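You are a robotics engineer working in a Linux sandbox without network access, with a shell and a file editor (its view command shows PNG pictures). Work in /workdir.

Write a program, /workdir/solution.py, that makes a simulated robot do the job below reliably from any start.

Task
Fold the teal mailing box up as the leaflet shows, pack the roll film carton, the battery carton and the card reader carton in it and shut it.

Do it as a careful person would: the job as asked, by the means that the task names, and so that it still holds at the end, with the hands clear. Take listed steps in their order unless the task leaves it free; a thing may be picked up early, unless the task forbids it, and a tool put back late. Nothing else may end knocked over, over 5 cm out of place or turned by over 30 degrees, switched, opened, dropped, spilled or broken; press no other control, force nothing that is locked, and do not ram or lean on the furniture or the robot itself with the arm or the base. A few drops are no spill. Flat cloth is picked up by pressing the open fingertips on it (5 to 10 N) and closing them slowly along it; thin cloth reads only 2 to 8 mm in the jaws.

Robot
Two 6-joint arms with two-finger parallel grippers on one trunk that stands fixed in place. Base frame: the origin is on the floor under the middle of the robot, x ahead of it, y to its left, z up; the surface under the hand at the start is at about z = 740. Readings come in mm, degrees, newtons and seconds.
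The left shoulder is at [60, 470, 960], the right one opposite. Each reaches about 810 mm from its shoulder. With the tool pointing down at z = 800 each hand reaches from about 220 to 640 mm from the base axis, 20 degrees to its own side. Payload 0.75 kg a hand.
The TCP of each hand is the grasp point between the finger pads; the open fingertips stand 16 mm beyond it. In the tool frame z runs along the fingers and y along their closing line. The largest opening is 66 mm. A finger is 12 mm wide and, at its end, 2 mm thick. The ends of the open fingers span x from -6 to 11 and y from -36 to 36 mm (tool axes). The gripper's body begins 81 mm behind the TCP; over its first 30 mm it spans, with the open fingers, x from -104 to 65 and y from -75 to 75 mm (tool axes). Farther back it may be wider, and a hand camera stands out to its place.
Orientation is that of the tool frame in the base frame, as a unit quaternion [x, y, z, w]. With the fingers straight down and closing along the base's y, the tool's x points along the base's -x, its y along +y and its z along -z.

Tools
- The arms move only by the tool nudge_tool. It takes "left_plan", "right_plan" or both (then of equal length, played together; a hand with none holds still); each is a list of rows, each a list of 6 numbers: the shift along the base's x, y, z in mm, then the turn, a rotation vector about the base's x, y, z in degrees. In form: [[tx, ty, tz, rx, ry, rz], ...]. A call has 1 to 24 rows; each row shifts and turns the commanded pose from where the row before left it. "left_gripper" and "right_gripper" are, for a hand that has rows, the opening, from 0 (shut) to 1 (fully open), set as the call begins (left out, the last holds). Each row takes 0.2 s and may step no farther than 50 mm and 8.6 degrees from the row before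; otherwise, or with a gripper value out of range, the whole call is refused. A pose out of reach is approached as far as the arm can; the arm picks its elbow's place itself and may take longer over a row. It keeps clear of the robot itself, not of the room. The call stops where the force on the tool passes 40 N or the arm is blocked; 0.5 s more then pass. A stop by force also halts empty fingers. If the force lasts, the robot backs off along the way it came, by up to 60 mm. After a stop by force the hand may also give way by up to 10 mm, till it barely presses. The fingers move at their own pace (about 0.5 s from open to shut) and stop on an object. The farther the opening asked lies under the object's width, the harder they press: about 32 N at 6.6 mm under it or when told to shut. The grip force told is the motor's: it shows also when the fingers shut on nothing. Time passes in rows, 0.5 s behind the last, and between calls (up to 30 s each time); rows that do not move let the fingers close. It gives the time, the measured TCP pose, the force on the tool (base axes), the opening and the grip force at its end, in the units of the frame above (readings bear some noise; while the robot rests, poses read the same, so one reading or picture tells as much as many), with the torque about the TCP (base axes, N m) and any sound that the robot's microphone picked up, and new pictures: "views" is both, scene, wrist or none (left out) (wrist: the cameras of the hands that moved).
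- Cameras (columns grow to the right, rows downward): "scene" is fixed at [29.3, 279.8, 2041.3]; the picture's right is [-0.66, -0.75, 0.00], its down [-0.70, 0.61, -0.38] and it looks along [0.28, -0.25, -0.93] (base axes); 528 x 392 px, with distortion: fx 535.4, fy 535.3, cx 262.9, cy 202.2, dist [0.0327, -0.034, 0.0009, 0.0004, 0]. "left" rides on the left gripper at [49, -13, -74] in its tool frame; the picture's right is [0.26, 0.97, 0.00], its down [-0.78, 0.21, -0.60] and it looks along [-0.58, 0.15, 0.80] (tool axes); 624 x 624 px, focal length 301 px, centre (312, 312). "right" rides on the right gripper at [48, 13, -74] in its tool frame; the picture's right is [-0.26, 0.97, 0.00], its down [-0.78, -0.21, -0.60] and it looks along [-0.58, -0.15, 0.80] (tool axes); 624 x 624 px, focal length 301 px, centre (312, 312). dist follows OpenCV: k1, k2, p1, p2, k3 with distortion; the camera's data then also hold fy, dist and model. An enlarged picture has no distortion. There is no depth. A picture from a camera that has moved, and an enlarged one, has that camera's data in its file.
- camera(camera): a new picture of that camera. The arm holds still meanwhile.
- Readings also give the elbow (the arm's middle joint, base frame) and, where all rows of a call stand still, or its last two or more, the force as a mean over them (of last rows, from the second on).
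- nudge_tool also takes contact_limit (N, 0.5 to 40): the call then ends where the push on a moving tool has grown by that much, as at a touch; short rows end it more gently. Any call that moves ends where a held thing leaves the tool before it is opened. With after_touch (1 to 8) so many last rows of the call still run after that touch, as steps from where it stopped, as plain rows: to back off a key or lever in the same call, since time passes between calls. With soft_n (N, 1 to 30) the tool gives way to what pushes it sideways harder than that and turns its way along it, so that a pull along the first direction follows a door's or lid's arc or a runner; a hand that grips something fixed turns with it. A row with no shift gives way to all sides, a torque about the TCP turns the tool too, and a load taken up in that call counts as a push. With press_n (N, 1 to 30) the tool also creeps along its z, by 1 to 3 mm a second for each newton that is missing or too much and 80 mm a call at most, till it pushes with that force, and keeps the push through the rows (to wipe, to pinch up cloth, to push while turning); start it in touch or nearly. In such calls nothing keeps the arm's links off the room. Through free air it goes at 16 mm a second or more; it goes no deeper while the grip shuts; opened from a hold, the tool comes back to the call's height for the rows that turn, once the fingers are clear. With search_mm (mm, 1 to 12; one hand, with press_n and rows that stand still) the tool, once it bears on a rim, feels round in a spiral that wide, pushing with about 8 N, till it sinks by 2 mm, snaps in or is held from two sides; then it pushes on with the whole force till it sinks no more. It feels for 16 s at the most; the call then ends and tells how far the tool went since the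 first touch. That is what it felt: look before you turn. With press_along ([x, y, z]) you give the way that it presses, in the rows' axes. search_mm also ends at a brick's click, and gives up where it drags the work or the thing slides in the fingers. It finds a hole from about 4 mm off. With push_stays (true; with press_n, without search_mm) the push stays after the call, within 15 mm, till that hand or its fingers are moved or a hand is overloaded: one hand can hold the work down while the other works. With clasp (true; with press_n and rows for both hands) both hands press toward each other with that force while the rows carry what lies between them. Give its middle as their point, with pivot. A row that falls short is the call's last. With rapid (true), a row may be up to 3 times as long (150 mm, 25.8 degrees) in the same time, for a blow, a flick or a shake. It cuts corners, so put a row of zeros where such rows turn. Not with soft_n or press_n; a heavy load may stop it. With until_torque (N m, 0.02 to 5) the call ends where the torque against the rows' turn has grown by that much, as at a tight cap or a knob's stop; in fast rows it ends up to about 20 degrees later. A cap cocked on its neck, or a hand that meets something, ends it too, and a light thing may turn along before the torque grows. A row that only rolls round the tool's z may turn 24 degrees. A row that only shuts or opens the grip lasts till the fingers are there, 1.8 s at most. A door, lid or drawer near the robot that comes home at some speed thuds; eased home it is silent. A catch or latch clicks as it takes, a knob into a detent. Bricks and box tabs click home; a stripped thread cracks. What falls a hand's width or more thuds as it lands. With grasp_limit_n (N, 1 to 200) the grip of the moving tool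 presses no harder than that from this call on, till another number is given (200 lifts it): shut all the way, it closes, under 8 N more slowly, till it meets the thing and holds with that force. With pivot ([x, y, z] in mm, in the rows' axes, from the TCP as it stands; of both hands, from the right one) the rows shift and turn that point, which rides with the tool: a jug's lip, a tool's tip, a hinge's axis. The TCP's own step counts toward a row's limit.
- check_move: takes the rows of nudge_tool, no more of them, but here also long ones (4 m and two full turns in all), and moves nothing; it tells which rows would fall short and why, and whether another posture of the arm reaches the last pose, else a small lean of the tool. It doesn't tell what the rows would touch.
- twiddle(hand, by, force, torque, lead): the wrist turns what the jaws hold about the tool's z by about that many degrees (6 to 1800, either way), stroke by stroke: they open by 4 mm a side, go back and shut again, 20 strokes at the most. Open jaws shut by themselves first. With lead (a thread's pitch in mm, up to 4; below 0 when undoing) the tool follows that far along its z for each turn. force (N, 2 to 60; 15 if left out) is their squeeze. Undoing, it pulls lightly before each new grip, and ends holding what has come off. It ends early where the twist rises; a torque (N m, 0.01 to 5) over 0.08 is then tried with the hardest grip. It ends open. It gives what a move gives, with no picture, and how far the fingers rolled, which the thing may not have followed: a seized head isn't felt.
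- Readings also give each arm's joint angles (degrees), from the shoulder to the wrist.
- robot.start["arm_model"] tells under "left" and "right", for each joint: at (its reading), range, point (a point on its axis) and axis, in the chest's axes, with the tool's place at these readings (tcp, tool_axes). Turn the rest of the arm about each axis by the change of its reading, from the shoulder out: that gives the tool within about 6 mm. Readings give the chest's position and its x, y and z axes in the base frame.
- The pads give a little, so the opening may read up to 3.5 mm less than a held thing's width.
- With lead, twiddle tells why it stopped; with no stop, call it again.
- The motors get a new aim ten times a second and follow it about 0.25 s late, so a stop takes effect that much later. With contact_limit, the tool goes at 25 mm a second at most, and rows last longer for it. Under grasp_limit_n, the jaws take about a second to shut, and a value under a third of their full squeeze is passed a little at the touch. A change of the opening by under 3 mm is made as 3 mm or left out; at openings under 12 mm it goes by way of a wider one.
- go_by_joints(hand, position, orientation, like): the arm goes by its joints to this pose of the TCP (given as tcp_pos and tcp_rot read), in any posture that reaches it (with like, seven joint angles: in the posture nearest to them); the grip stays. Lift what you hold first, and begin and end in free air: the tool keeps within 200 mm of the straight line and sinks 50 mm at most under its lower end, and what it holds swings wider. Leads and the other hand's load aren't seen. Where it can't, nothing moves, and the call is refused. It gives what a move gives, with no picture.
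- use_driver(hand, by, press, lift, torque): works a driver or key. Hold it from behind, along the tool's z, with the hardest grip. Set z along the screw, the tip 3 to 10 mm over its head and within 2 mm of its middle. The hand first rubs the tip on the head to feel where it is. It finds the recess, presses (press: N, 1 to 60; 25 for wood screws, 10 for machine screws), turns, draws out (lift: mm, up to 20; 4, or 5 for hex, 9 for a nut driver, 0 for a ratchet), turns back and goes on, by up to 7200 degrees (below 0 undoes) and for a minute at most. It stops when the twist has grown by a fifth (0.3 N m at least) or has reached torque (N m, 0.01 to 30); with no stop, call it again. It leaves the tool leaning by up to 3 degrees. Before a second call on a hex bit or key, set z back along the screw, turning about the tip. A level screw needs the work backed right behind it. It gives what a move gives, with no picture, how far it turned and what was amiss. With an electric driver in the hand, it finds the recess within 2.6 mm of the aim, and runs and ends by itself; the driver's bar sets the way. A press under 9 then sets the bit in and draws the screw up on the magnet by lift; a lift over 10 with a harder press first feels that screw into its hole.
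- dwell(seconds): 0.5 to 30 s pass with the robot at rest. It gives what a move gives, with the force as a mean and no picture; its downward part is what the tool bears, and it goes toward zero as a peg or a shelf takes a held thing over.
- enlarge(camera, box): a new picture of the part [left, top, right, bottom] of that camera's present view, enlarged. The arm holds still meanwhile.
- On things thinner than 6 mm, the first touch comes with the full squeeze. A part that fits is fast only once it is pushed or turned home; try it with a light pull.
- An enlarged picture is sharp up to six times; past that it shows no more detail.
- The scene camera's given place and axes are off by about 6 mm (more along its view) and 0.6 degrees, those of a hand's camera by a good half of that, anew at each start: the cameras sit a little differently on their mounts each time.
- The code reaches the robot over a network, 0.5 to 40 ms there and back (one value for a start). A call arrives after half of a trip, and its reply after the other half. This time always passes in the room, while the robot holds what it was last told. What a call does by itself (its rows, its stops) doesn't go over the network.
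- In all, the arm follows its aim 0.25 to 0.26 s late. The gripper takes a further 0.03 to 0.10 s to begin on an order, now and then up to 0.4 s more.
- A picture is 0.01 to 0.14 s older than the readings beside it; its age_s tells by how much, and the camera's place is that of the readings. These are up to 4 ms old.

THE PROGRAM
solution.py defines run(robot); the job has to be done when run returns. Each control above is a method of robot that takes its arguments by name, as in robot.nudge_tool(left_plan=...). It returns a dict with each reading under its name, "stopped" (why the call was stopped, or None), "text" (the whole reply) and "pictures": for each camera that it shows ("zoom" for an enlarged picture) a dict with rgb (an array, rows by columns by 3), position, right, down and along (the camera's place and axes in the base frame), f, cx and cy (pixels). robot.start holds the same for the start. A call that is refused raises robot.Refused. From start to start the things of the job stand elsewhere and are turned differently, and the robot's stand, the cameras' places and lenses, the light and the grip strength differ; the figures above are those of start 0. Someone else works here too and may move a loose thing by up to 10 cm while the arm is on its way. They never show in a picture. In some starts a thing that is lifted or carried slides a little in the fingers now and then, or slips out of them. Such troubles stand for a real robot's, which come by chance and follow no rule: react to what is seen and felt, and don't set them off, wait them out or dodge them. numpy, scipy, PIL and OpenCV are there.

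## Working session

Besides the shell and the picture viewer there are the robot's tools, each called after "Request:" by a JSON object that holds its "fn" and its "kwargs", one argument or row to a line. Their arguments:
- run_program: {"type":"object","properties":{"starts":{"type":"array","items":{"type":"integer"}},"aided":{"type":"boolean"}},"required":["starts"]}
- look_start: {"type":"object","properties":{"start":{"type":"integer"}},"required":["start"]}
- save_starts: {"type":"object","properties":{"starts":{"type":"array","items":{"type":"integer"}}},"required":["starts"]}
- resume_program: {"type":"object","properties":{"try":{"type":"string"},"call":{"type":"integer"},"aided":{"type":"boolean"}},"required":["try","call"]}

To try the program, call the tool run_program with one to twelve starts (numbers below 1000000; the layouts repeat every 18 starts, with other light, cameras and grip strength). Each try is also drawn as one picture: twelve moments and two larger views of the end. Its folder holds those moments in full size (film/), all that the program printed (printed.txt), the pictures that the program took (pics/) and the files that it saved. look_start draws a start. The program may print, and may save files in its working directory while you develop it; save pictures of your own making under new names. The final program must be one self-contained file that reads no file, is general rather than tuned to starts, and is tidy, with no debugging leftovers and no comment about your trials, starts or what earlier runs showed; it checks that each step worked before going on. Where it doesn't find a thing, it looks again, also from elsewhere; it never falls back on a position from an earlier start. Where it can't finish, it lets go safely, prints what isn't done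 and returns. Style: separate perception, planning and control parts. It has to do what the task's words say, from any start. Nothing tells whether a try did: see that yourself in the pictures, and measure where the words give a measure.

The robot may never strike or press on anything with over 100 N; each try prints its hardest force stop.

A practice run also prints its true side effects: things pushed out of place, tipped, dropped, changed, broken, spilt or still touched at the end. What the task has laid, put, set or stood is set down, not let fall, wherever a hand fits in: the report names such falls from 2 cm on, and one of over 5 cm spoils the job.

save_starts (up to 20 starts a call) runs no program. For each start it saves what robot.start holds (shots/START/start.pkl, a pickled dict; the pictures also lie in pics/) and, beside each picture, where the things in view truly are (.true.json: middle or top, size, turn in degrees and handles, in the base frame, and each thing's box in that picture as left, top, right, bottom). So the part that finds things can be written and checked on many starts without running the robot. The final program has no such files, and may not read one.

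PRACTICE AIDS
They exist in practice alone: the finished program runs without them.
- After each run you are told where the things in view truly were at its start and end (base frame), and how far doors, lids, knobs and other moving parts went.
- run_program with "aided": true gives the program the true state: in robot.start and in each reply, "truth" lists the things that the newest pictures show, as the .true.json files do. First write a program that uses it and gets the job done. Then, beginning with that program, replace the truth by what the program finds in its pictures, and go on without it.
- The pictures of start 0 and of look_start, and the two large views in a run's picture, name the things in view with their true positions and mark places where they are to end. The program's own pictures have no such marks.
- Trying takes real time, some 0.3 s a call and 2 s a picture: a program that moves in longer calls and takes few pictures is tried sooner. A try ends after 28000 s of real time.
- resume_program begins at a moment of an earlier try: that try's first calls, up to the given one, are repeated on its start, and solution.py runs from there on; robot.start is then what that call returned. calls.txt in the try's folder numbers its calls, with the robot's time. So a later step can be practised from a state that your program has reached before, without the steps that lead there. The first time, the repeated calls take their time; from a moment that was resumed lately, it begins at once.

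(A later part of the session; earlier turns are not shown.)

```bash
cd /workdir && sed -n 420,802p dev/h_plan.py
```

```text
                     press=[rocked(-2.5, span, 0, 0, press, 4)],
                     pinch=[rocked(-2.5, span - 2, 0, 0, press, 5, speed=10, opening=0)] * 2,
                     lift=lifts, ease=[rocked(highest - 5, span - 5, 1, 0, 4, speed=30)],
                     back=[rocked(highest - 10, span + 4, 0, 5, opening=span + 4)] * 2
                     + [rocked(15, span + 4, -4, 14, opening=span + 4)])


def folds(angles, name, deepest, opening=64):
    """Strokes in which the outer finger's inner face gets behind a panel's raised edge, takes it all the way and
    lets it come back."""
    frame, first = crease_frame(angles, name), 12 if angles[name] < 45 else angles[name] - 10
    for cost, along, axes, side, _ in across_crease(name):
        axes = frame[:3, :3] @ turn(EX * -11) @ axes

        def behind(angle, beyond=0.0, depth=9.0):
            slant = min(angle + 17, 90)
            radius = WIDTHS[name] + beyond - depth * sind(slant)
            point = on_arc(frame, angle, radius, along, -CARD / 2 - depth * cosd(slant))
            return placed(point, axes, lowest_tip(axes, opening, side))

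        yield Stroke(opening, cost,
                     fold=[Mark(behind(first, 9 * (first < 30)), speed=80), Mark(behind(first + 1), speed=60)]
                     + [Mark(behind(a), 5 * normal_at(frame, a) - 3 * radial_at(frame, a), 80)
                        for a in np.linspace(first + 9, deepest, max(int(deepest - first) // 12, 2))]
                     + [Mark(behind(deepest), -18 * EZ)] * 2 * (deepest > 160),
                     ease=[Mark(behind(a)) for a in np.arange(deepest - 18, 0.59 * deepest - 35, -18)])


FRONT = ("front", "top", "inner")


def on_inner_wall(front, top, inner, radius, along=0.0):
    """A point on the inner wall's outer face with the three creases at these angles, and the way into that face."""
    m = panel_poses(dict(front=front, top=top, inner=inner))["inner"]
    return apply(m, (along, PANELS["inner"][1][1] - radius, 0)), m[:3, 2]


def front_lifts(angles, highest=64):
    """Strokes that take the inner wall by its faces and raise the front wall with it."""
    first, top, inner = (angles[name] for name in FRONT)
    rests = 0.59 * (highest - 16)
    for along, lean, flip in product((0, 25, -25), (0, 12, -12, 24, -24), (1, -1)):
        def at(front, bend=0.0, radius=27, **more):
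            point, into = on_inner_wall(front, top, inner + bend, radius, along)
            tilt = np.clip(90 - front - top - inner - bend, -8, 26)
            axes = turn(EX * tilt) @ turn(EY * lean) @ facing(-EZ, flip * EX)
            return Mark(placed(point + into * CARD / 2, axes), speed=80, **more)

        bends = np.interp(np.linspace(0, 1, 7), (0, 0.3, 1), (0, 8, 40 - top - inner))
        yield Stroke(36, abs(along) / 25 + abs(lean) / 12, moves=FRONT,
                     grip=[at(first, radius=70), at(first)] + [at(first, opening=0)] * 3,
                     lift=[at(front, bend) for front, bend in zip(np.linspace(first, highest, 7), bends)]
                     + [at(rests + 3)],
                     ease=[at(rests + 3, opening=36)] * 2 + [at(rests + 3, radius=70, opening=36)])


def inner_creasings(angles):
    """Strokes that crease the inner wall alone. The flank of the shut fingers bears on its raised end and swings
    it up while pushing hard toward the front wall, which keeps the strip between the two flat."""
    hinge = vec(0, PANELS["top"][1][1], CARD / 2)
    resting = on_inner_wall(*(angles[name] for name in FRONT), WIDTHS["inner"])[0]
    for lean, flip, last_tilt in product((0, 12, -12, 24, -24), (1, -1), (15, 8, 0)):
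        def at(end, force=NO_PUSH, tilt=0.0):
            axes = turn(EX * -tilt) @ turn(EY * lean) @ facing(-EZ, flip * EX)
            return Mark(touching(axes, end, EY, 14), force, 50)

        def bearing_on(top, inner, force):
            end, into = on_inner_wall(0, top, inner, WIDTHS["inner"])
            return at(end, force * unit(hinge - end) + min(6, top / 3) * into, last_tilt * inner / 90)

        start = np.maximum(resting, (0, -np.inf, 19))
        yield Stroke(0, abs(lean) / 24 + (15 - last_tilt) / 4,
                     press=[at(start - 12 * EY), at(start), at(start, 8 * unit(hinge - start)), bearing_on(12, 8, 16)],
                     fold=[bearing_on(15, inner, force) for inner, force in
                           ((12, 25), (22, 25), (35, 22), (48, 18), (60, 15), (72, 13), (84, 12))],
                     ease=[at(on_inner_wall(0, 15, 84, WIDTHS["inner"])[0], tilt=last_tilt),
                           at(on_inner_wall(0, 5, 30, 62)[0] + 12 * EZ)])


def rolls(angles, along):
    """Strokes in which one finger stands the front wall up and tips the inner wall over the ears (`tip`), and later
    rolls it down while the other finger comes down outside the front wall, till the two pinch the walls together.
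    The tipping ends with a step back: a front wall that leans in would be in the way of the side walls. Once a side
    wall is upright, the front wall is pushed against it (`square`) and the inner wall is laid level (`level`)."""
    low, end = (on_inner_wall(*(angles[name] for name in FRONT), radius)[0] for radius in (22, 55))
    first, radius = np.degrees(np.arctan2(low[2], -71.5 - low[1])), np.hypot(low[2], 71.5 + low[1])
    for lean, tilt in product((0, 12, -12, 24, -24), (15, 24)):
        def at(y, z, push=(0, 0), opening=64, slant=1.0):
            axes = turn(EX * (4 + (tilt - 4) * slant)) @ turn(EY * lean * slant) @ np.diag([-1.0, 1, -1])
            return Mark(placed((along, y, z), axes, lowest_tip(axes, max(opening, 9))), (0, *push), 70, opening)

        def inside(y, z, opening, push=(0, 0)):
            return at(y, z, push, opening, opening / 64)

        arc = [at(-71.5 - r * cosd(a), 1.5 + r * sind(a), (4 * sind(a), 4 * cosd(a)), opening)
               for a, r, opening in zip(np.linspace(min(first, 110), 119, 7), np.linspace(max(radius, 70), 77, 7),
                                        (24, 24, 44, 44, 64, 64, 64))]
        yield Stroke(24, abs(lean) / 12 + (tilt > 20), shared=["tip"],
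                     tip=[at(min(low[1], end[1]) - 16, max(low[2], 30), opening=24), *arc,
                          at(-33, 65, (0, -5)), at(-41, 64, (-2, -5))],
                     square=[at(-40, 65, (0, -6)), at(-28, 65, (0, -6))],
                     level=[at(-28, 59, (0, -7))],
                     roll=[at(-25, 57, (1, -6)), at(-24, 44, (0, -7)), inside(-29, 31, 54, (-2, -6)),
                           inside(-36, 22, 42, (-2, -4))],
                     pinch=[inside(-47, 20, 29)] * 2 + [inside(-63, 20, 0)] * 3,
                     ease=[inside(-48, 20, 40), inside(-42, 45, 50), inside(-40, 80, 50)],
                     undo=[inside(-36, 22, 42), inside(-26, 33, 56), at(-22, 48)],
                     back=[at(-26, 68), at(-45, 95), at(-70, 110)])


def strip_presses(places=(-66, 66, -55, 55), across=-68, force=17):
    """Strokes that press on the strip on top of the double front wall, the fingers' ends across it."""
    for along, lean, yaw, flip in product(places, (10, 20, 30), (0, 25, -25), (1, -1)):
        axes = turn(EZ * yaw) @ turn(EY * lean * np.sign(along)) @ facing(-EZ, flip * EY)
        over, on = (placed((along, across, z), axes) for z in (74, 60))
        yield Stroke(0, lean / 20 + abs(yaw) / 25 + (abs(along) > 60),
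                     press=[Mark(over), Mark(on, speed=40), Mark(on, -force * EZ)])


def touching(axes, point, normal, depth):
    """The tool pose in which the shut fingers, `depth` mm behind their end, push on a point along a normal."""
    section = finger_section(0, depth)
    middle = section.mean(0)
    return placed(point - normal * ((section - middle) @ axes.T @ normal).max(), axes, middle)


def natural_axes(arm, box, point, leans, rolls=(90, -90, 0, 180), swings=(0, 25)):
    """Tool axes, in the box's frame, that suit an arm at a point of the box, each with its lean."""
    for swing, lean, roll in product(swings, leans, rolls):
        if lean or not swing:
            yield box[:3, :3].T @ leaning(bearing(arm, apply(box, point)) + swing * arm.kin.sign, lean, roll), lean


def ear_pushes(arm, box, angles, name):
    """Strokes that swing an ear round its crease, far enough to stay, and let it come back. They push low and
    far out on the ear, since a push elsewhere tips the side wall instead. Once the side wall is held, the ear is
    pressed flat on it: it has to stay square, or the back wall would jam under it."""
    frame = crease_frame(angles, name)
    upward = np.sign(PANELS[name][3][0, 0] * PANELS[name][2][0])
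    first, deepest, squeeze = (angles[name], 174, 11) if is_locked(angles) else (angles[name], 145, 0)
    for axes, _ in natural_axes(arm, box, on_arc(frame, 0, 0, 110 * upward), (10, 20, 30, 40), range(0, 360, 45),
                                (-50, -25, 0, 25, 50, 75)):
        def at(angle, lift=-CARD / 2, force=0.0):
            normal = unit(normal_at(frame, angle) * (1, 1, 0))
            point = on_arc(frame, angle, np.interp(angle, (30, 90), (55, 44)), 109 * upward)
            return Mark(touching(axes, point + lift * normal, normal, 6), force * normal, 80)

        def at_upper_edge(angle):
            upper = apply(inverse(frame @ pose(rotation=turn(EX * angle))) @ at(angle).tool, finger_section(0, 34))
            return upper[:, 1].min(), upper[:, 2].max()

        lever, overhang = at_upper_edge(first)
        if (lever > 38 or first > 45) and overhang < 30:
            yield Stroke(0, max(52 - lever, 0) / 2 * (first < 45) + max(overhang - 15, 0) / 2
                         + max(at_upper_edge(deepest)[1], 0) * squeeze / 20, moves=[name],
                         fold=[at(first, -max(overhang, 0) - 13)] + [at(a) for a in np.linspace(first, deepest, 11)]
                         + [at(deepest, force=squeeze)] * 2 * (squeeze > 0),
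                         ease=[at(a) for a in np.arange(deepest - 25, 0.59 * deepest - 50, -22)])


def side_pushes(arm, box, angles, name, deepest=102):
    """Strokes that push a side wall upright by its upper edge and let it come back."""
    frame = crease_frame(angles, name)
    inward = -frame[:3, 1]
    for axes, lean in natural_axes(arm, box, on_arc(frame, 90, 53), (0, 10, 20, 30, 40), range(0, 360, 45),
                                   (0, 25, 50)):
        def at(angle, lift=-CARD / 2):
            return Mark(touching(axes, on_arc(frame, angle, 53) + lift * inward, inward, 22), speed=80)

        overhang = max(0.0, -axes[:, 2] @ inward)
        yield Stroke(0, lean / 10 + 30 * overhang,
                     fold=[at(angles[name], -14), at(angles[name]), at(80), at(deepest)], ease=[at(60)])


def ear_presses(angles, name):
    """Strokes that pinch an ear and press it down on the base, which stands its side wall upright."""
    side = PANELS[name][0]
    x, y = np.sign(PANELS[name][3][0])

    def spot(angle):
        return apply(panel_poses({**angles, side: angle})[name], (x * 120, y * 116, CARD / 2))

    across = unit(panel_poses({**angles, side: 85})[name][:3, 2] * (1, 1, 0))
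    across *= np.sign(across[1])
    for lean, tilt, flip in product((0, 14, -14, 28, -28), (0, 10), (1, -1)):
        along = np.cross(across, EZ)
        axes = turn(along * -tilt) @ turn(across * lean) @ np.stack([-flip * along, flip * across, -EZ], 1)
        start = spot(angles[side])
        yield Stroke(38, abs(lean) / 14 + tilt / 5,
                     grip=[Mark(placed(start + 28 * EZ, axes)), Mark(placed(start, axes), speed=80)]
                     + [Mark(placed(start, axes), opening=0)] * 3,
                     press=[Mark(placed(spot(a), axes), -force * EZ, 60) for a, force in ((82, 6), (93, 11), (93, 11))],
                     ease=[Mark(placed(spot(86), axes), speed=60), Mark(placed(spot(86), axes), opening=26)])


PACKING = {"roll film": (0, 40.5, 0), "battery": (-31, -14, 90), "card reader": (31, -16, 90)}  # x, y, yaw
HOLD = vec(-76, -54.6), vec(76, 60)  # the corners of the floor that the wings and the flap leave free
HOVER = 78.0  # the height at which a carton clears the walls


def is_over_base(point):
    return (np.abs(point[:2]) < PANELS["base"][3].max(0)).all()


def depth_in_hold(points):
    return np.minimum(points[:, :2] - HOLD[0], HOLD[1] - points[:, :2]).min()


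def is_packed(carton, others):
    """Whether a carton, given in the box's frame, lies beside the others and leaves room for the wings and the flap."""
    return depth_in_hold(carton.corners()) > -0.5 and not any(map(carton.overlaps, others))


def packing_places(carton, packed):
    """Free places for a carton in the box's frame: first those near the planned one that leave the most room."""
    x, y, yaw = PACKING[carton.name]
    taken = Room(pose(-1000 * EZ), {}, cartons=packed)
    rim = block(*[(-side / 2, side / 2) for side in carton.size[:2]], (5, 5), 6)
    free, chosen = [], []
    for dx, dy, turned in product(range(-96, 97, 4), range(-84, 85, 2), (0, 90)):
        place = flat_pose(x + dx, y + dy, yaw + turned, CARD)
        points = apply(place, rim)
        spare = depth_in_hold(points)
        if spare > 1 and (spare := min(spare, taken.to_card(points), 4.5)) > 1:
            free.append((np.linalg.norm((dx, dy, turned / 3)) - 8 * spare, place))
    for _, place in sorted(free, key=lambda choice: choice[0]):
        if all(np.linalg.norm(place[:3, 3] - other[:3, 3]) > 7 for other in chosen):
            chosen.append(place)
            yield place


def finger_room(carton, others):
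    """Where along a carton the fingertips find a gap between it and the others, and how wide that gap is."""
    around = Room(pose(-1000 * EZ), {}, cartons=others)

    def gap_at(along):
        flanks = block((along - 7, along + 7), vec(-0.5, 0.5) * carton.size[1], (5, 5), 7)
        return around.to_card(apply(carton.place, flanks))

    along = max((0, 8, -8, 16, -16), key=lambda along: min(gap_at(along), 12))
    return along, gap_at(along)


def carton_grips(along):
    """Tool poses, in a carton's frame, that grip it across its width, the best liked first."""
    for cost, lean, tilt in sorted((abs(lean) / 10 + abs(tilt) / 3, lean, tilt) for lean, tilt
                                   in product((0, 12, -12, 24, -24, 34, -34), (0, 5, -5, 10, -10))):
        for flip in (1, -1):
            yield cost, placed((along, 0, 5), turn(EX * tilt) @ turn(EY * lean) @ facing(-EZ, flip * EX), (-1, 0, 16))


def onto_carton(place, grip, opening):
    """A stroke, in the base frame, that lowers the hand to its grip on a carton at this place."""
    return Stroke(opening, touches=(), lower=[Mark(pose(z * EZ) @ place @ grip, speed=100) for z in (HOVER, 0)])


def best_carry(arm, carton, along, opening, goal, room):
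    """The grip with which the arm, its jaws this far open, can best take a carton to a place in the base frame.
    Gives its worth, the grip, and the carton's pose there."""
    def margin(place, grip, opening):
        found = rated(arm, [onto_carton(place, grip, opening)], np.eye(4), room)
        return found[0][0] if found else -np.inf

    best = -np.inf,
    for cost, grip in carton_grips(along):
        if ENOUGH - cost <= best[0]:
            break
        taking = margin(carton.place, grip, opening)
        for place in (goal, goal @ flat_pose(0, 0, 180)) if taking - cost > best[0] else ():
            leaving = margin(place, grip, carton.size[1] + 9)
            best = max(best, (min(taking, leaving) - cost, grip, place), key=lambda choice: choice[0])
    return best


COVER = ("back", "lid", "flap", "wingL", "wingR")
LID_CREASE, FLAP_CREASE = PANELS["lid"][1][1], PANELS["flap"][1][1]


def lid_lifts(angles):
    """Strokes that take the flap by its faces and raise the back wall and the lid with it."""
    for lean, flip, highest in product((0, 15, -15, 30, -30), (1, -1), (80, 70)):
        def at(back, flap, radius=22, **more):
            m = panel_poses(dict(back=back, flap=flap))["flap"]
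            axes = m[:3, :3] @ turn(EZ * lean) @ facing(-EY, flip * EX)
            return Mark(placed(apply(m, (0, FLAP_CREASE + radius, CARD / 2)), axes), speed=120, **more)

        back, flap = angles["back"] + 0.7 * angles["lid"], angles["flap"] + 0.3 * angles["lid"]
        rests = 0.59 * (highest - 16)
        yield Stroke(36, abs(lean) / 15 + (80 - highest) / 3, moves=COVER,
                     grip=[at(back, flap, 65), at(back, flap)] + [at(back, flap, opening=0)] * 3,
                     lift=[at(a, np.interp(a, (0, 45, 80), (flap, 55, 42))) for a in np.linspace(back, highest, 8)[1:]]
                     + [at(a, 50) for a in np.linspace(highest, rests, 4)[1:]],
                     ease=[at(rests, 50, opening=36)] * 2 + [at(rests, 50, 65, opening=36)])


SHUT_FINGERS = np.concatenate([finger_section(0, back) for back in range(0, 50, 2)])


def against(m, axes, y, end):
    """The tool pose in which the shut fingers touch the outer face of a panel (pose m) that ends at `end`,
    their tip at `y`."""
    tool = placed(apply(m, (0, y, 0)), axes)
    points = apply(inverse(m) @ tool, SHUT_FINGERS)
    return pose(-points[points[:, 1] <= end, 2].max() * m[:3, 2]) @ tool


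HANDED_OVER = dict(back=90, lid=44)


def lid_pushes(angles):
    """Strokes that push the lid from behind. They either stand the back wall up and let it come back, or go on till
    the wings are between the side walls, and then brace the back wall."""
    for lean, swing, roll in product((30, 38), (0, 20, -20), (0, 90, 180, -90)):
        axes = leaning(swing - 90, lean, roll)

        def at(back, lid, radius, force=0.0, clear=0.0):
            m = panel_poses(dict(back=back, lid=lid))["lid"]
            tool = against(m, axes, LID_CREASE + radius, FLAP_CREASE + 1)
            return Mark(pose(clear * EY) @ tool, force * m[:3, 2], 120)

        back, lid, last = angles["back"], angles["lid"], HANDED_OVER["lid"]
        behind = against(panel_poses(dict(back=88))["back"], axes, LID_CREASE - 10, LID_CREASE + 1)
        yield Stroke(0, abs(swing) / 20 + (roll != 0), moves=COVER,
                     lift=[at(back, lid, 108, clear=45), at(back, lid, 108)]
                     + [at(a, lid, 108, 2) for a in np.linspace(back, 91, 6)[1:]],
                     stand=[at(91, a, 105, 3) for a in (12, 24)],
                     back=[at(a, 0, 108) for a in (90, 75, 60, 48, 38)] + [at(38, 0, 108, clear=45)],
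                     fold=[at(91, a, 105, 3) for a in np.linspace(lid, last, 6)[1:]],
                     prop=[at(91, last, 105, clear=30), Mark(pose((0, 25, 20)) @ behind), Mark(pose(15 * EY) @ behind),
                           Mark(behind, speed=60)],
                     brace=[Mark(behind, -3 * EY)],
                     ease=[Mark(pose(15 * EY) @ behind), Mark(pose((0, 25, 20)) @ behind)])


def flap_pushes(angles, force=20, span=50):
    """Strokes that first hold the box by its front wall and then take the lid over. With the jaws astride the
    flap's crease, one finger steers the flap in behind the front wall and the other brings the lid down."""
    over_box = Room(np.eye(4), {**angles, **HANDED_OVER})
    for lean, sideways, side in product((38, 46), (0, 12, -12), (1, -1)):
        def tilted(by):
            return turn(EX * by) @ turn(EY * sideways) @ np.diag([-side, side, -1.0])

        def on_flap(lid, flap, least=3, radius=30, clear=0.0, down=2):
            m = panel_poses(dict(back=89, lid=lid, flap=flap))["flap"]
            axes = tilted(max(np.degrees(np.arcsin(radius * sind(flap) / span)) + lid - 91, least))
            push = np.interp(flap, (angles["flap"], 105), (0, 4.5)) * m[:3, 2] - down * EZ * (least < 4)
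            tool = placed(apply(m, (0, FLAP_CREASE + radius, -clear)), axes, lowest_tip(axes, span, -side))
            return Mark(tool, push, 60, span)

        def on_lid(lid, tilt, force):
            m, axes = panel_poses(dict(back=89, lid=lid))["lid"], tilted(tilt)
            tool = placed(apply(m, (0, FLAP_CREASE - 44, 0)), axes, lowest_tip(axes, 64, side))
            return Mark(tool, -force * EZ, 60, 64)

        over, on = (placed((0, -68, z), tilted(lean), lowest_tip(tilted(lean))) for z in (72, 57.5))
        flap = angles["flap"]
        if over_box.to_card(hand_points(on, 0), set(PANELS) - set(COVER)) > 7:
            yield Stroke(0, abs(sideways) / 12, moves=COVER, shared=["press", "take"],
                         press=[Mark(over), Mark(on, speed=40), Mark(on, force * vec(0, 0.3, -1))],
                         take=[Mark(on), Mark(pose((0, -35, 20)) @ on), Mark(pose((0, -35, 115)) @ on),
                               on_flap(44, flap, lean, clear=16), on_flap(44, flap, lean),
                               on_flap(53, flap + 14, lean)],
                         fold=[on_flap(54, flap + 16), on_flap(57, 80), on_flap(60, 92), on_flap(63, 101),
                               on_flap(66, 105)],
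                         tuck=[on_flap(71, 104), on_flap(76, 101, down=3), on_flap(81, 97, radius=16, down=6)],
                         shut=[on_lid(83, 3, 7), on_lid(87, 0, 6), on_lid(90, 0, 4)],
                         ease=[on_lid(88, 0, 0), on_lid(75, 0, 0)])


def lid_presses(angles):
    """Strokes that press the lid down near its flap."""
    for lean, swing, roll in product((10, 20, 30), (0, 25, -25), (0, 90, 180, -90)):
        axes = leaning(swing + 90, lean, roll)

        def at(lid, force=0.0):
            m = panel_poses(dict(back=88, lid=lid))["lid"]
            return Mark(against(m, axes, FLAP_CREASE - 16, FLAP_CREASE), -force * EZ, 50)

        first = min(angles["lid"] + angles["back"] - 88, 88)
        yield Stroke(0, abs(swing) / 25 + lean / 20, moves=COVER,
                     press=[at(first - 10), at(first), at((first + 92) / 2, 4), at(92, 4)], ease=[at(89), at(78)])
```

```bash
cd /workdir && cat dev/i_rig.py dev/j_hands.py dev/z_dev.py; cat mk.sh final.sh lg.sh; cat tmp/lev.py
```

```text
# ----------------------------------------------------------------------------------------------------------------------
# Control: the soft arms, the calls to the robot, and the moves of the two hands
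# ----------------------------------------------------------------------------------------------------------------------

class Arm:
    """One arm's state. Its paths list, for each row of 0.2 s, the true joint angles and the tool's push."""

    # By how many degrees each joint stays off its command:
    SAG = vec(0, 0.203, 0.088, 0.705, 0.6, 0)  # for each N m of the arm's weight
    REST = vec(0, 0.147, 0.086, 0, 0, 0)  # always
    FRICTION = vec(0.138, 0.57, 0.076, 0.106, 0.238, 0.168)  # against its motion
    LOAD_FRICTION = vec(0, 0.084, 0.102, 0, 0, 0)  # against its motion, for each N m of the arm's weight
    GIVE = vec(0.25, 0.21, 0.14, 0.8, 0.48, 2.0)  # for each N m of the tool's push

    def __init__(self, hand):
        self.hand = hand
        self.told = Kinematics(hand)
        self.model = ArmModel(hand)
        self.readings = self.sent = self.wanted = self.trail = None
        self.heading, self.strain, self.adrift = np.ones(6), np.zeros(6), True
        self.opening, self.asked_opening, self.force, self.push = 66.0, 66.0, 0.0, NO_PUSH

    def update(self, reply):
        q = np.delete(reply[self.hand + "_joint angles"], 2)
        told = pose(reply[self.hand + "_tcp_pos"], Rotation.from_quat(reply[self.hand + "_tcp_rot"]).as_matrix())
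        finer = self.told.solve(told, q)
        self.readings = (finer + q) / 2 if finer is not None and np.abs(finer - q).max() < 0.5 else q
        self.opening, self.force = reply[self.hand + "_opening"], np.linalg.norm(reply[self.hand + "_force"])

    def freeze(self, push):
        """Aims at where the arm is, midway in its joints' friction, which then holds it there."""
        self.wanted, self.heading = self.readings, np.zeros(6)
        self.push, self.strain = push, self.strain_of(self.joints, push)

    def reset(self):
        """After a stop the robot aims at about where it is."""
        self.freeze(NO_PUSH)
        self.sent, self.adrift = self.command(*self.stance), True

    @property
    def pinching(self):
        return self.opening > self.asked_opening + 1.2

    @property
    def stance(self):
        return self.aim, self.push

    @property
    def kin(self):
        return self.model.kin

    @property
    def joints(self):
        return self.readings + self.model.offset

    @property
    def aim(self):
        return self.wanted + self.model.offset

    @property
    def tool(self):
        return self.kin.forward(self.joints)

    @property
    def aimed_tool(self):
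        return self.kin.forward(self.aim)

    def strain_of(self, joints, push):
        return self.GIVE * (push @ self.kin.jacobian(joints)[:3]) / 1000

    def command(self, joints, push):
        """The joint command that brings the soft joints to these angles, against weight and friction,
        while the tool pushes with this force. In a hard press the shoulder's friction is always taken to be
        against it, or the press would fade whenever that joint turns back."""
        wanted = joints - self.model.offset
        strain = self.strain_of(joints, push)
        step = wanted + strain - self.wanted - self.strain
        self.heading = np.where(np.abs(step) > 0.004, np.sign(step), self.heading)
        if push[2] < -20:
            self.heading[1] = np.sign(strain[1])
        self.wanted, self.strain, self.push = wanted, strain, push
        load = self.told.weight_torques(wanted)
        drag = self.FRICTION + self.LOAD_FRICTION * np.abs(load)
        return wanted + strain - self.SAG * load - self.REST + self.heading * drag

    def rewind(self, row, shortfall):
        """The last call ended with this row, so many mm short of its aim."""
        before, after = self.trail[row - 1:row + 1]
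        length = np.linalg.norm((self.told.forward(after[0]) - self.told.forward(before[0]))[:3, 3])
        share, self.adrift = min(shortfall / max(length, 0.1), 1), True
        self.sent, self.wanted, self.strain, self.push = (b + share * (a - b) for a, b in zip(before, after))

    def rows(self, path):
        rows, self.trail = [], [(self.sent, self.wanted, self.strain, self.push)]
        for joints, push in path:
            command = self.command(joints, push)
            a, b = self.told.forward(self.sent), self.told.forward(command)
            row = np.r_[b[:3, 3] - a[:3, 3], rotvec(b[:3, :3] @ a[:3, :3].T)]
            excess = max(np.linalg.norm(row[:3]) / 49.5, np.linalg.norm(row[3:]) / 8.5)
            if excess > 1:
                row /= excess
                command = self.told.solve(pose(a[:3, 3] + row[:3], turn(row[3:]) @ a[:3, :3]), command)
            rows.append(row.tolist())
            self.sent = command
            self.trail.append((self.sent, self.wanted, self.strain, self.push))
        return rows

    def line(self, marks, start=None):
        """A path along straight lines through these marks."""
        q, push = start or self.stance
        a, path = self.kin.forward(q), []
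        for mark in marks:
            b = mark.tool
            steps = max(np.linalg.norm(b[:3, 3] - a[:3, 3]) / (0.2 * mark.speed), np.linalg.norm(mark.push - push) / 13,
                        np.linalg.norm(rotvec(b[:3, :3] @ a[:3, :3].T)) / min(6.0, 2.0 + 0.04 * mark.speed), 0.5)
            steps = int(np.ceil(steps - 0.05))
            for s in np.arange(1, steps + 1) / steps:
                q = self.kin.solve(blend(a, b, s), q)
                if self.kin.margin(q) < 1:
                    raise Trouble(f"the {self.hand} hand can't reach {b[:3, 3].round()}")
                path.append((q, push + s * (mark.push - push)))
            a, push = b, mark.push
        return path

    def swing(self, goal, start=None):
        """A path that is straight in the joints."""
        start = self.aim if start is None else start
        poses = [self.kin.forward(start + s * (goal - start)) for s in np.linspace(0, 1, 13)]
        steps = max(max(np.linalg.norm(b[:3, 3] - a[:3, 3]) / 36, np.linalg.norm(rotvec(b @ inverse(a))) / 7)
                    for a, b in zip(poses, poses[1:])) * 12
        steps = int(max(steps, np.abs(goal - start).max() / 10)) + 1
        return [(start + (goal - start) * (i + 1) / steps, NO_PUSH) for i in range(steps)]


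class Rig:
    """Talks to the robot."""

    def __init__(self, robot):
        self.robot = robot
        self.arms = {hand: Arm(hand) for hand in HANDS}
        self.note(robot.start)

    def note(self, reply):
        self.reply = reply
        for arm in self.arms.values():
            if arm.hand + "_tcp_pos" in reply:
                arm.update(reply)
        return reply

    def call(self, name, **arguments):
        return self.note(getattr(self.robot, name)(**arguments))

    def jump(self, hand, joints):
        """Goes by the joints, which also makes the commanded pose known."""
        arm = self.arms[hand]
        arm.wanted = arm.readings
        command = arm.command(joints, NO_PUSH)
        goal = arm.told.forward(command)
        self.call("go_by_joints", hand=hand, position=goal[:3, 3].tolist(),
                  orientation=Rotation.from_matrix(goal[:3, :3]).as_quat().tolist(),
                  like=np.insert(command, 2, 0).tolist())
        arm.sent, arm.adrift = command, False

    def play(self, paths, openings=None, rest=0, carrying=False, **options):
        """Plays the hands' paths together, with the fingers set to these openings (mm) as they begin."""
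        openings = openings or {}
        paths = {hand: list(paths.get(hand) or [self.arms[hand].stance]) for hand in {**paths, **openings}}
        length, first = max(map(len, paths.values())) + rest, 0
        while first < length:
            arguments = dict(options)
            for hand, path in paths.items():
                path += [path[-1]] * (length - len(path))
                arguments[hand + "_plan"] = self.arms[hand].rows(path[first:first + 24])
                if hand in openings:
                    self.arms[hand].asked_opening = min(openings[hand], 66.0)
                    arguments[hand + "_gripper"] = self.arms[hand].asked_opening / 66.0
            reply = self.call("nudge_tool", **arguments)
            if reply["stopped"]:
                for hand, arm in self.arms.items():
                    paths.setdefault(hand, [arm.stance])
                    arm.reset()
                if carrying or "left the tool" not in reply["stopped"]:
                    raise Trouble("a move was cut short: " + reply["stopped"])
                first += int(re.search(r"row (\d+)", reply["stopped"] + " row 1").group(1))
            else:
                first += self.rows_played(paths, reply["text"])

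    def rows_played(self, hands, text):
        """A call ends with a row that falls short of its aim, which does no harm if it is by little."""
        found = re.search(r"(left|right) hand out of reach.*?row (\d+).*?short by ([\d.]+) mm and ([\d.]+)", text)
        if not found:
            return 24
        row, shift, angle = int(found[2]), float(found[3]), float(found[4])
        for hand in hands:
            self.arms[hand].rewind(row, shift * (hand == found[1]))
        if shift > 7 or angle > 3:
            raise Trouble(f"a pose was out of the {found[1]} hand's reach")
        return row

    def picture(self, camera):
        return Picture(self.call("camera", camera=camera)["pictures"][camera])

    def close_up(self, camera_pose, points):
        """The scene camera's enlarged picture of these points."""
        whole = self.robot.start["pictures"]["scene"]
        height, width = whole["rgb"].shape[:2]
        p = apply(inverse(camera_pose), points)
        pixels = p[:, :2] / p[:, 2:] * whole["f"] + (whole["cx"], whole["cy"])
        low = np.clip(pixels.min(0) - 6, 0, (width - 40, height - 40))
        high = np.clip(pixels.max(0) + 6, low + 40, (width, height))
        return Picture(self.call("enlarge", camera="scene", box=[int(v) for v in (*low, *high)])["pictures"]["zoom"])


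def other(hand):
    return HANDS[1 - HANDS.index(hand)]


class Hands:
    """Chooses strokes for the two hands and moves the hands along them."""

    def __init__(self, rig, world):
        self.rig, self.world, self.arms = rig, world, rig.arms
        eye = vec(*rig.robot.start["pictures"]["scene"]["position"])
        self.parked = {hand: parking(arm, eye) for hand, arm in self.arms.items()}

    def team(self, work, *helps):
        """The working hand, its stroke, and the other hand's stroke for each of its jobs. Each argument gives
        the strokes that an arm has to choose from."""
        best, box, room = (-np.inf,), self.world.box, self.world.room()
        for hand, arm in self.arms.items():
            helper = self.arms[other(hand)]
            choices = rated(arm, work(arm), box, room)
            if choices:
                worth, *strokes = best_team(choices, *(rated(helper, job(helper), box, room) for job in helps))
                best = max(best, (worth, hand, *strokes), key=lambda choice: choice[0])
        if best[0] == -np.inf:
            raise Trouble("the hands find no way to share the work")
        return best[1:]

    def beside(self, hand, strokes, busy=Stroke(0), *runs):
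        """The best of these strokes for one hand while the other stays where it is or goes on with its stroke."""
        partner, box = self.arms[other(hand)], self.world.box
        tools = [partner.tool] + [mark.tool for mark in busy.marks(box, *runs)]
        staying = ENOUGH, Stroke(0), swept(tools, round(partner.opening))
        stroke = best_pair([staying], rated(self.arms[hand], strokes, box, self.world.room()))[2]
        if stroke is None:
            raise Trouble(f"there is no room for the {hand} hand")
        return stroke

    def height(self, hand):
        """How high the fingertips are over the table."""
        return float(apply(self.arms[hand].tool, (3, 0, 16))[2] - self.world.box[2, 3])

    def lag(self, hand):
        """How far the hand is from where it is aimed."""
        return (self.arms[hand].tool - self.arms[hand].aimed_tool)[:3, 3]

    def holding(self, spots):
        return lambda arm: holds(arm, self.world.box, spots)

    def travel(self, hand, tool, opening):
        arm = self.arms[hand]
        if arm.adrift:
            self.rig.jump(hand, arm.aim)
        self.rig.play({hand: route(arm, tool, opening, self.world.room(), self.arms[other(hand)])}, {hand: opening})

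    def reach(self, hand, stroke):
        """Brings a hand through free air to where a stroke begins."""
        self.travel(hand, stroke.marks(self.world.box)[0].tool, stroke.opening)

    def move(self, hand, *marks, **options):
        self.rig.play({hand: self.arms[hand].line(marks)}, **options)

    def perform(self, hand, stroke, *runs, **options):
        for opening, marks in groupby(stroke.marks(self.world.box, *runs), lambda mark: mark.opening):
            self.move(hand, *marks, openings=None if opening is None else {hand: opening}, **options)

    def lean_on(self, hand, force, rest=2, **options):
        """The hand stays where it is aimed and pushes with this force, given in the box's frame."""
        self.move(hand, Mark(self.arms[hand].aimed_tool, self.world.box[:3, :3] @ force), rest=rest, **options)

    def freeze(self, hand, force):
        """The hand stays where it has got to and pushes with this force."""
        self.arms[hand].freeze(force)
        self.rig.play({hand: []})

    def press_harder(self, hand, by=8.0, reading=30.0):
        """Presses down harder, but only till the force reads so much: the robot stops at 40 N."""
        arm = self.arms[hand]
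        self.move(hand, Mark(arm.aimed_tool, arm.push - np.clip(reading - arm.force, 0, by) * EZ))

    def settle(self, *hands, within=2.0, **options):
        """Pushes against the joints' friction till the hands are, seen from above, where they are aimed."""
        for _ in range(3):
            lags = {hand: self.lag(hand) * (1, 1, 0) for hand in hands}
            if max(map(np.linalg.norm, lags.values())) < within:
                return
            self.rig.play({hand: [(self.arms[hand].aim, self.arms[hand].push - np.clip(0.7 * lag, -6, 6))]
                           for hand, lag in lags.items()}, rest=1, **options)

    def sink(self, hand):
        """Presses harder, little by little, till the hand is down where it is aimed."""
        arm = self.arms[hand]
        for _ in range(7):
            if self.lag(hand)[2] < 1:
                return
            self.rig.play({hand: [(arm.aim, arm.push - min(1 + 0.6 * self.lag(hand)[2], 3) * EZ)]}, rest=1)

    def rise(self, *hands, by=50):
        """Stops pushing and lifts the hands; an arm that is stretched far draws in as it rises."""
        paths = {}
        for hand in hands:
            arm = self.arms[hand]
            here = arm.aimed_tool
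            here[:2, 3] = arm.tool[:2, 3]
            inward = unit(arm.kin.shoulder - here[:3, 3]) * (1, 1, 0)
            tops = [pose(by * (EZ + share * inward)) @ here for share in (0, 0.3, 0.8)]
            top = next((top for top in tops if arm.kin.margin(arm.kin.solve(top, arm.aim)) > 2), here)
            paths[hand] = arm.line([Mark(here), Mark(top)])
        self.rig.play(paths)

    def let_go(self, *hands):
        """Frees the hands from whatever they pinch or press."""
        openings = {hand: self.arms[hand].opening + 22 for hand in hands if self.arms[hand].pinching}
        if openings:
            self.rig.play({}, openings, rest=2, grasp_limit_n=200)
        self.rise(*hands, by=60)

    def withdraw(self, hands=HANDS):
        """Takes the hands away to their own sides."""
        paths = {}
        for hand in hands:
            arm = self.arms[hand]
            if arm.adrift:
                self.rig.jump(hand, arm.aim)
            if np.abs(arm.aim - self.parked[hand]).max() > 3:
                paths[hand] = route(arm, arm.kin.forward(self.parked[hand]), 0, self.world.room(), None, forced=True)
        if paths:
            self.rig.play(paths)


import pickle,time,base64,os,traceback,builtins
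np.set_printoptions(precision=1,suppress=True,linewidth=220)
LOG=open('log.txt','w'); CALLS=[]; JOB=[None]; BASE=[0]; TRUTH={}; T0=time.time()
def log(*a): builtins.print(*a,file=LOG,flush=True)
def print(*a): builtins.print(*a); log('PRINT',*a)
SHORT={'left side':'sideL','right side':'sideR','left front ear':'earFL','right front ear':'earFR','left back ear':'earBL','right back ear':'earBR','front wall':'front','wall top':'top','inner wall':'inner','back wall':'back','lid':'lid','lid flap':'flap','left lid wing':'wingL','right lid wing':'wingR'}
def truth(): return {t['name'].replace('teal mailing box','').strip():t for t in JOB[0].rig.reply.get('truth',[])}
def tstr():
    T=truth()
    s=('T '+' '.join('%.0f'%v for v in (*T['']['centre'][:2],T['']['yaw']))+(f"/{T['']['tilt']}" if T['']['tilt'] else '') if '' in T else 'T')
    return s+' '+' '.join(f"{SHORT[n]}={t['now']:.0f}" for n,t in sorted(T.items()) if n in SHORT and abs(t['now'])>1.5)
def ncall(): return len(CALLS)+BASE[0]
def astr(a): return ' '.join(f'{k}={v:.0f}' for k,v in a.items() if abs(v)>2)
def tipstr(h):
    job=JOB[0]; a=job.arms[h]; B=job.world.box; p=apply(inverse(B)@a.tool,(3,0,16)); w=apply(inverse(B)@a.aimed_tool,(3,0,16))
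    f=lambda v:' '.join('%.0f'%x for x in v)
    return f"{h[0].upper()}[{f(p)}] e[{f(p-w)}] F[{f(vec(*job.rig.reply[h+'_force'])@B[:3,:3])}] o{a.opening:.1f}"
TAG=['']; NOW=[0]
_call=Rig.call
def call(self,name,**kw):
    r=_call(self,name,**kw); NOW[0]=r.get('t',NOW[0])
    CALLS.append((name,kw,{k:(v if k!='pictures' else {c:{a:(b if a!='rgb' else cv2.imencode('.png',b)[1]) for a,b in p.items()} for c,p in v.items()}) for k,v in r.items()},{h:(a.sent,a.wanted,a.heading,a.model.errors) for h,a in self.arms.items()}))
    if name in('nudge_tool','go_by_joints','dwell') and not os.environ.get('DRY'):
        for l in r['text'].split('\n'):
            if not l.startswith(('stops so far','t:','left_','right_','chest','left joints','right joints')): log(f'  #{ncall()} !!',l[:160])
        if name=='nudge_tool' and TAG[0] not in('travel','withdraw','survey','rise'): log(f'  #{ncall()}',TAG[0],*[tipstr(h) for h in HANDS if h+'_plan' in kw],tstr())
    return r
Rig.call=call
def tagged(cls,name,label=None):
    f=getattr(cls,name)
    def g(self,*a,**k):
        old=TAG[0]; TAG[0]=label(*a) if label else name
        try: return f(self,*a,**k)
        finally: TAG[0]=old
    setattr(cls,name,g)
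for n in('travel','withdraw','rise','lean_on','press_harder','settle','freeze','sink'): tagged(Hands,n)
tagged(Eyes,'survey'); tagged(Hands,'perform',lambda h,s,*r:'+'.join(r or s.runs))
for n in('pick','put','drag','roll_front'): tagged(Job,n)
def after(owner,name,note):
    f=owner[name] if isinstance(owner,dict) else getattr(owner,name)
    def g(*a,**k):
        r=f(*a,**k); note(r,*a); return r
    owner.__setitem__(name,g) if isinstance(owner,dict) else setattr(owner,name,g)
def show(fit,*a):
    c,b,an=fit.state(); os.makedirs('fits',exist_ok=True)
    log(f'  #{ncall()} fit {fit.share():.2f} as {astray(fit.picture,c,b,an):.2f} box',b[:2,3],round(yaw_of(b),1),astr(an),'|',tstr())
    cv2.imwrite(f'fits/{ncall():03d}.jpg',draw_fit(fit)); pickle.dump((a[1:],CALLS[-1][2].get('pictures')),open(f'fits/{ncall():03d}.pkl','wb'))
def cstr(c,*a):
    if c is None: return log(f'  #{ncall()} carton None')
    t=truth().get(c.name+' carton'); log(f'  #{ncall()} carton',c.name,c.place[:3,3],round(yaw_of(c.place),1),c.size[1],'c%.2f'%c.clearness,'| T',t and (t['centre'],t['yaw'],t.get('tilt')))
G=globals()
after(G,'best_fit',show); after(G,'find_carton',cstr); after(Eyes,'find_in_hand',lambda r,s,h,c,g:log('  in hand',r[:3,3]-g[:3,3],truth().get(c.name+' carton',{}).get('tilt')))
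after(CartonSearch,'fit',lambda r,s,*a:log('  hand fit',r.place[:2,3],round(yaw_of(r.place),1),'c%.2f'%r.clearness) if s.level==0 else None)
after(G,'finger_room',lambda r,*a:log('  room',r[0],round(min(r[1],99),1)))
after(G,'best_team',lambda r,*a:log('  worth %.1f'%r[0]) if r[0]>-np.inf else None)
after(G,'calibrate',lambda r,s,b:log('  calib',len(s),r[1][:3,3],round(yaw_of(r[1]),1),tstr()))
after(G,'astray',lambda r,*a:log(f'  #{ncall()} astray %.2f'%r) if r>0.15 else None)
_attempt=Job.attempt
def attempt(self,what,action,*things):
    checkpoint(self,ncall()); log(f"== #{ncall()} t={NOW[0]:.0f} real={time.time()-T0:.0f}",what,self.tries[what],*[(t[:2,3],round(yaw_of(t))) for t in things if not isinstance(t,str)])
    if STOP and STOP(self,what): raise SystemExit
    return _attempt(self,what,action,*things)
Job.attempt=attempt; STOP=None
def checkpoint(job,name):
    os.makedirs('ck',exist_ok=True); w=dict(job.world.__dict__); w['packed']={k:c.__dict__ for k,c in w['packed'].items()}
    scene=dict(job.rig.robot.start['pictures']['scene']); scene['rgb']=np.zeros(scene['rgb'].shape[:2]+(0,),'u1')
    arms={h:{**{k:v for k,v in a.__dict__.items() if k not in('model','told')},'errors':a.model.errors} for h,a in job.arms.items()}
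    pickle.dump(dict(n=ncall(),world=w,arms=arms,scene=scene,cam=job.eyes.scene,tries=dict(job.tries),lifted=job.lifted,passed=job.passed,parked=job.hands.parked),open(f'ck/{name:03d}.pkl','wb'))
def restore(robot,blob):
    st=pickle.loads(base64.b64decode(blob)); BASE[0]=st['n']; robot.start.setdefault('pictures',{})['scene']=st['scene']
    job=Job.__new__(Job); job.rig=Rig.__new__(Rig); job.rig.robot=robot; job.arms=job.rig.arms={h:Arm(h) for h in HANDS}; job.rig.reply=robot.start
    job.world=World(); job.world.__dict__.update(st['world']); job.world.packed={k:Carton(**c) for k,c in job.world.packed.items()}
    job.hands=Hands(job.rig,job.world); job.hands.parked=st['parked']
    job.eyes=Eyes.__new__(Eyes); job.eyes.__dict__.update(rig=job.rig,hands=job.hands,world=job.world,arms=job.arms,scene=st['cam'],doubted=None,survey=lambda:None)
    job.tries=Counter({k:min(v,1) for k,v in st['tries'].items()} if KEEP else {}); job.repeat=0; job.carried_out=set(); job.lifted=set(st.get('lifted',())); job.passed=set(st.get('passed',()))
    for h,a in st['arms'].items(): job.arms[h].model=ArmModel(h,a.pop('errors')); job.arms[h].__dict__.update(a)
    return job
KEEP=False
_run=run; _Job=Job
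def run(robot):
    job=JOB[0]=restore(robot,BLOB) if 'BLOB' in G else _Job(robot)
    G['Job']=lambda r:job
    try: main(job) if 'main' in G else _run(robot)
    except SystemExit: pass
    except Exception: log(traceback.format_exc()); builtins.print('CRASH')
    finally: pickle.dump(CALLS,open('log.pkl','wb')); log('end real s',round(time.time()-T0),'t',NOW[0],dict(job.tries))
#!/bin/bash
# usage: mk.sh [extra.py|-] [checkpoint.pkl]   (dev build)
cd /workdir/dev; cat [a-y]_*.py viz.py z_dev.py > ../solution.py
if [ -n "$1" ] && [ "$1" != - ]; then cat "$1" >> ../solution.py; fi
if [ -n "$2" ]; then echo "BLOB='$(base64 -w0 /workdir/runs/$2)'" >> ../solution.py; fi
python3 -m py_compile ../solution.py
#!/bin/bash
cd /workdir/dev; cat [a-y]_*.py > ../solution.py; python3 -m py_compile ../solution.py; md5sum ../solution.py; wc ../solution.py
#!/bin/bash
# lg.sh RUN 'start pattern' nlines
awk -v pat="$2" '$0 ~ pat {p=1} p' runs/$1/log.txt | grep -v -e "stops so far" -e " drag " | sed -e 's/(the readings.*//' -e 's/ real=[0-9]*//' | cut -c1-${4:-200} | head -${3:-40}
import sys,glob,re,os,collections
S=collections.defaultdict(lambda:[0,0])
for run in sorted(sum((glob.glob('/workdir/runs/'+g) for g in sys.argv[2:]),[])):
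    blocks=open(run+'/log.txt').read().split('\n==')
    for b in blocks:
        h=b.split('\n')[0]
        if ' lifting ' not in h: continue
        what=' '.join(h.split()[5:-1]); key={'right side wall':'sideR','left side wall':'sideL','inner wall':'inner','right wing':'wingR','left wing':'wingL','lid flap':'flap'}[what]
        ok='PRINT' not in b; S[key,h.split()[-1]=='1'][ok]+=1
        if sys.argv[1] in(key,'all'):
            out=[]
            for l in b.split('\n'):
                m=re.search(r'#\d+ (shove|press|pinch|lift|back) (\w)\[(.*?)\] e\[(.*?)\] F\[(.*?)\] o([\d.]+) T ?(\S*) ?(\S*)',l)
                if m:
                    t=re.search(key+r'=(-?\d+)',l); t=t.group(1) if t else '0'
                    out.append({'shove':f"{m[2]}[{m[3]}] e[{m[4]}] o{m[6]}",'press':f"| e[{m[4]}] F[{m[5]}] o{m[6]}",'pinch':f"| o{m[6]} a{t}",'lift':f"| o{m[6]} a{t}",'back':f"| a{t}"}[m[1]])
            print(os.path.basename(run)[:3]+'/'+run.split('start')[1],h.split()[-1],'ok ' if ok else 'BAD',*out)
print({k:v for k,v in sorted(S.items())})
```

```bash
cd /workdir && sed -n 360,470p runs/083_start77/calls.txt | cut -c1-220; wc -l runs/083_start77/calls.txt
```

```text
360 803.6 s nudge_tool
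361 804.5 s nudge_tool
362 806.2 s nudge_tool
363 807.4 s nudge_tool
364 810.6 s nudge_tool
365 810.6 s enlarge
366 816.6 s nudge_tool
367 816.7 s enlarge
368 817.8 s nudge_tool
369 820.4 s nudge_tool
370 821.5 s nudge_tool
371 823.0 s nudge_tool
372 827.8 s nudge_tool
373 827.9 s enlarge
374 832.4 s nudge_tool
375 832.4 s enlarge
376 834.4 s nudge_tool
377 835.3 s nudge_tool
378 836.2 s nudge_tool
379 840.4 s nudge_tool
380 841.4 s nudge_tool
381 843.1 s nudge_tool
382 844.3 s nudge_tool
383 847.5 s nudge_tool
384 847.5 s enlarge
385 853.4 s nudge_tool
386 853.4 s enlarge
387 854.6 s nudge_tool
388 857.1 s nudge_tool
389 858.5 s nudge_tool
390 860.0 s nudge_tool
391 864.6 s nudge_tool
392 864.6 s enlarge
393 868.4 s nudge_tool
394 868.4 s enlarge
395 870.4 s nudge_tool
396 871.3 s nudge_tool
397 872.6 s nudge_tool
398 876.8 s nudge_tool
399 877.7 s nudge_tool
400 879.5 s nudge_tool
401 880.7 s nudge_tool
402 883.7 s nudge_tool
403 883.7 s enlarge
404 889.6 s nudge_tool
405 889.6 s enlarge
406 890.7 s nudge_tool
407 893.3 s nudge_tool
408 894.8 s nudge_tool
409 896.3 s nudge_tool
410 901.2 s nudge_tool
411 901.3 s enlarge
412 905.9 s nudge_tool
413 905.9 s enlarge
414 907.9 s nudge_tool
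415 908.8 s nudge_tool
416 909.9 s nudge_tool
417 914.1 s nudge_tool
418 915.0 s nudge_tool
419 916.8 s nudge_tool
420 917.9 s nudge_tool
421 921.1 s nudge_tool
422 921.1 s enlarge
423 927.3 s nudge_tool
424 927.3 s enlarge
425 928.5 s nudge_tool
426 931.0 s nudge_tool
427 932.4 s nudge_tool
428 933.9 s nudge_tool
429 938.7 s nudge_tool
430 938.7 s enlarge
431 943.5 s nudge_tool
432 943.6 s enlarge
433 945.5 s nudge_tool
434 946.5 s nudge_tool
435 947.5 s nudge_tool
436 951.6 s nudge_tool
437 952.6 s nudge_tool
438 954.3 s nudge_tool
439 955.4 s nudge_tool
440 958.6 s nudge_tool
441 958.7 s enlarge
442 964.7 s nudge_tool
443 964.7 s enlarge
444 965.9 s nudge_tool
445 968.5 s nudge_tool
446 969.8 s nudge_tool
447 971.3 s nudge_tool
448 975.9 s nudge_tool
449 975.9 s enlarge
450 981.0 s nudge_tool
451 981.0 s enlarge
452 983.0 s nudge_tool
453 983.9 s nudge_tool
454 985.0 s nudge_tool
455 989.2 s nudge_tool
456 990.1 s nudge_tool
457 991.9 s nudge_tool
458 993.0 s nudge_tool
459 996.2 s nudge_tool
460 996.2 s enlarge
461 1002.2 s nudge_tool
462 1002.2 s enlarge
463 1003.4 s nudge_tool
464 1006.0 s nudge_tool
465 1007.3 s nudge_tool
466 1008.8 s nudge_tool
467 1013.6 s nudge_tool
468 1013.6 s enlarge
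469 1018.4 s nudge_tool
470 1018.4 s enlarge
498 runs/083_start77/calls.txt
```

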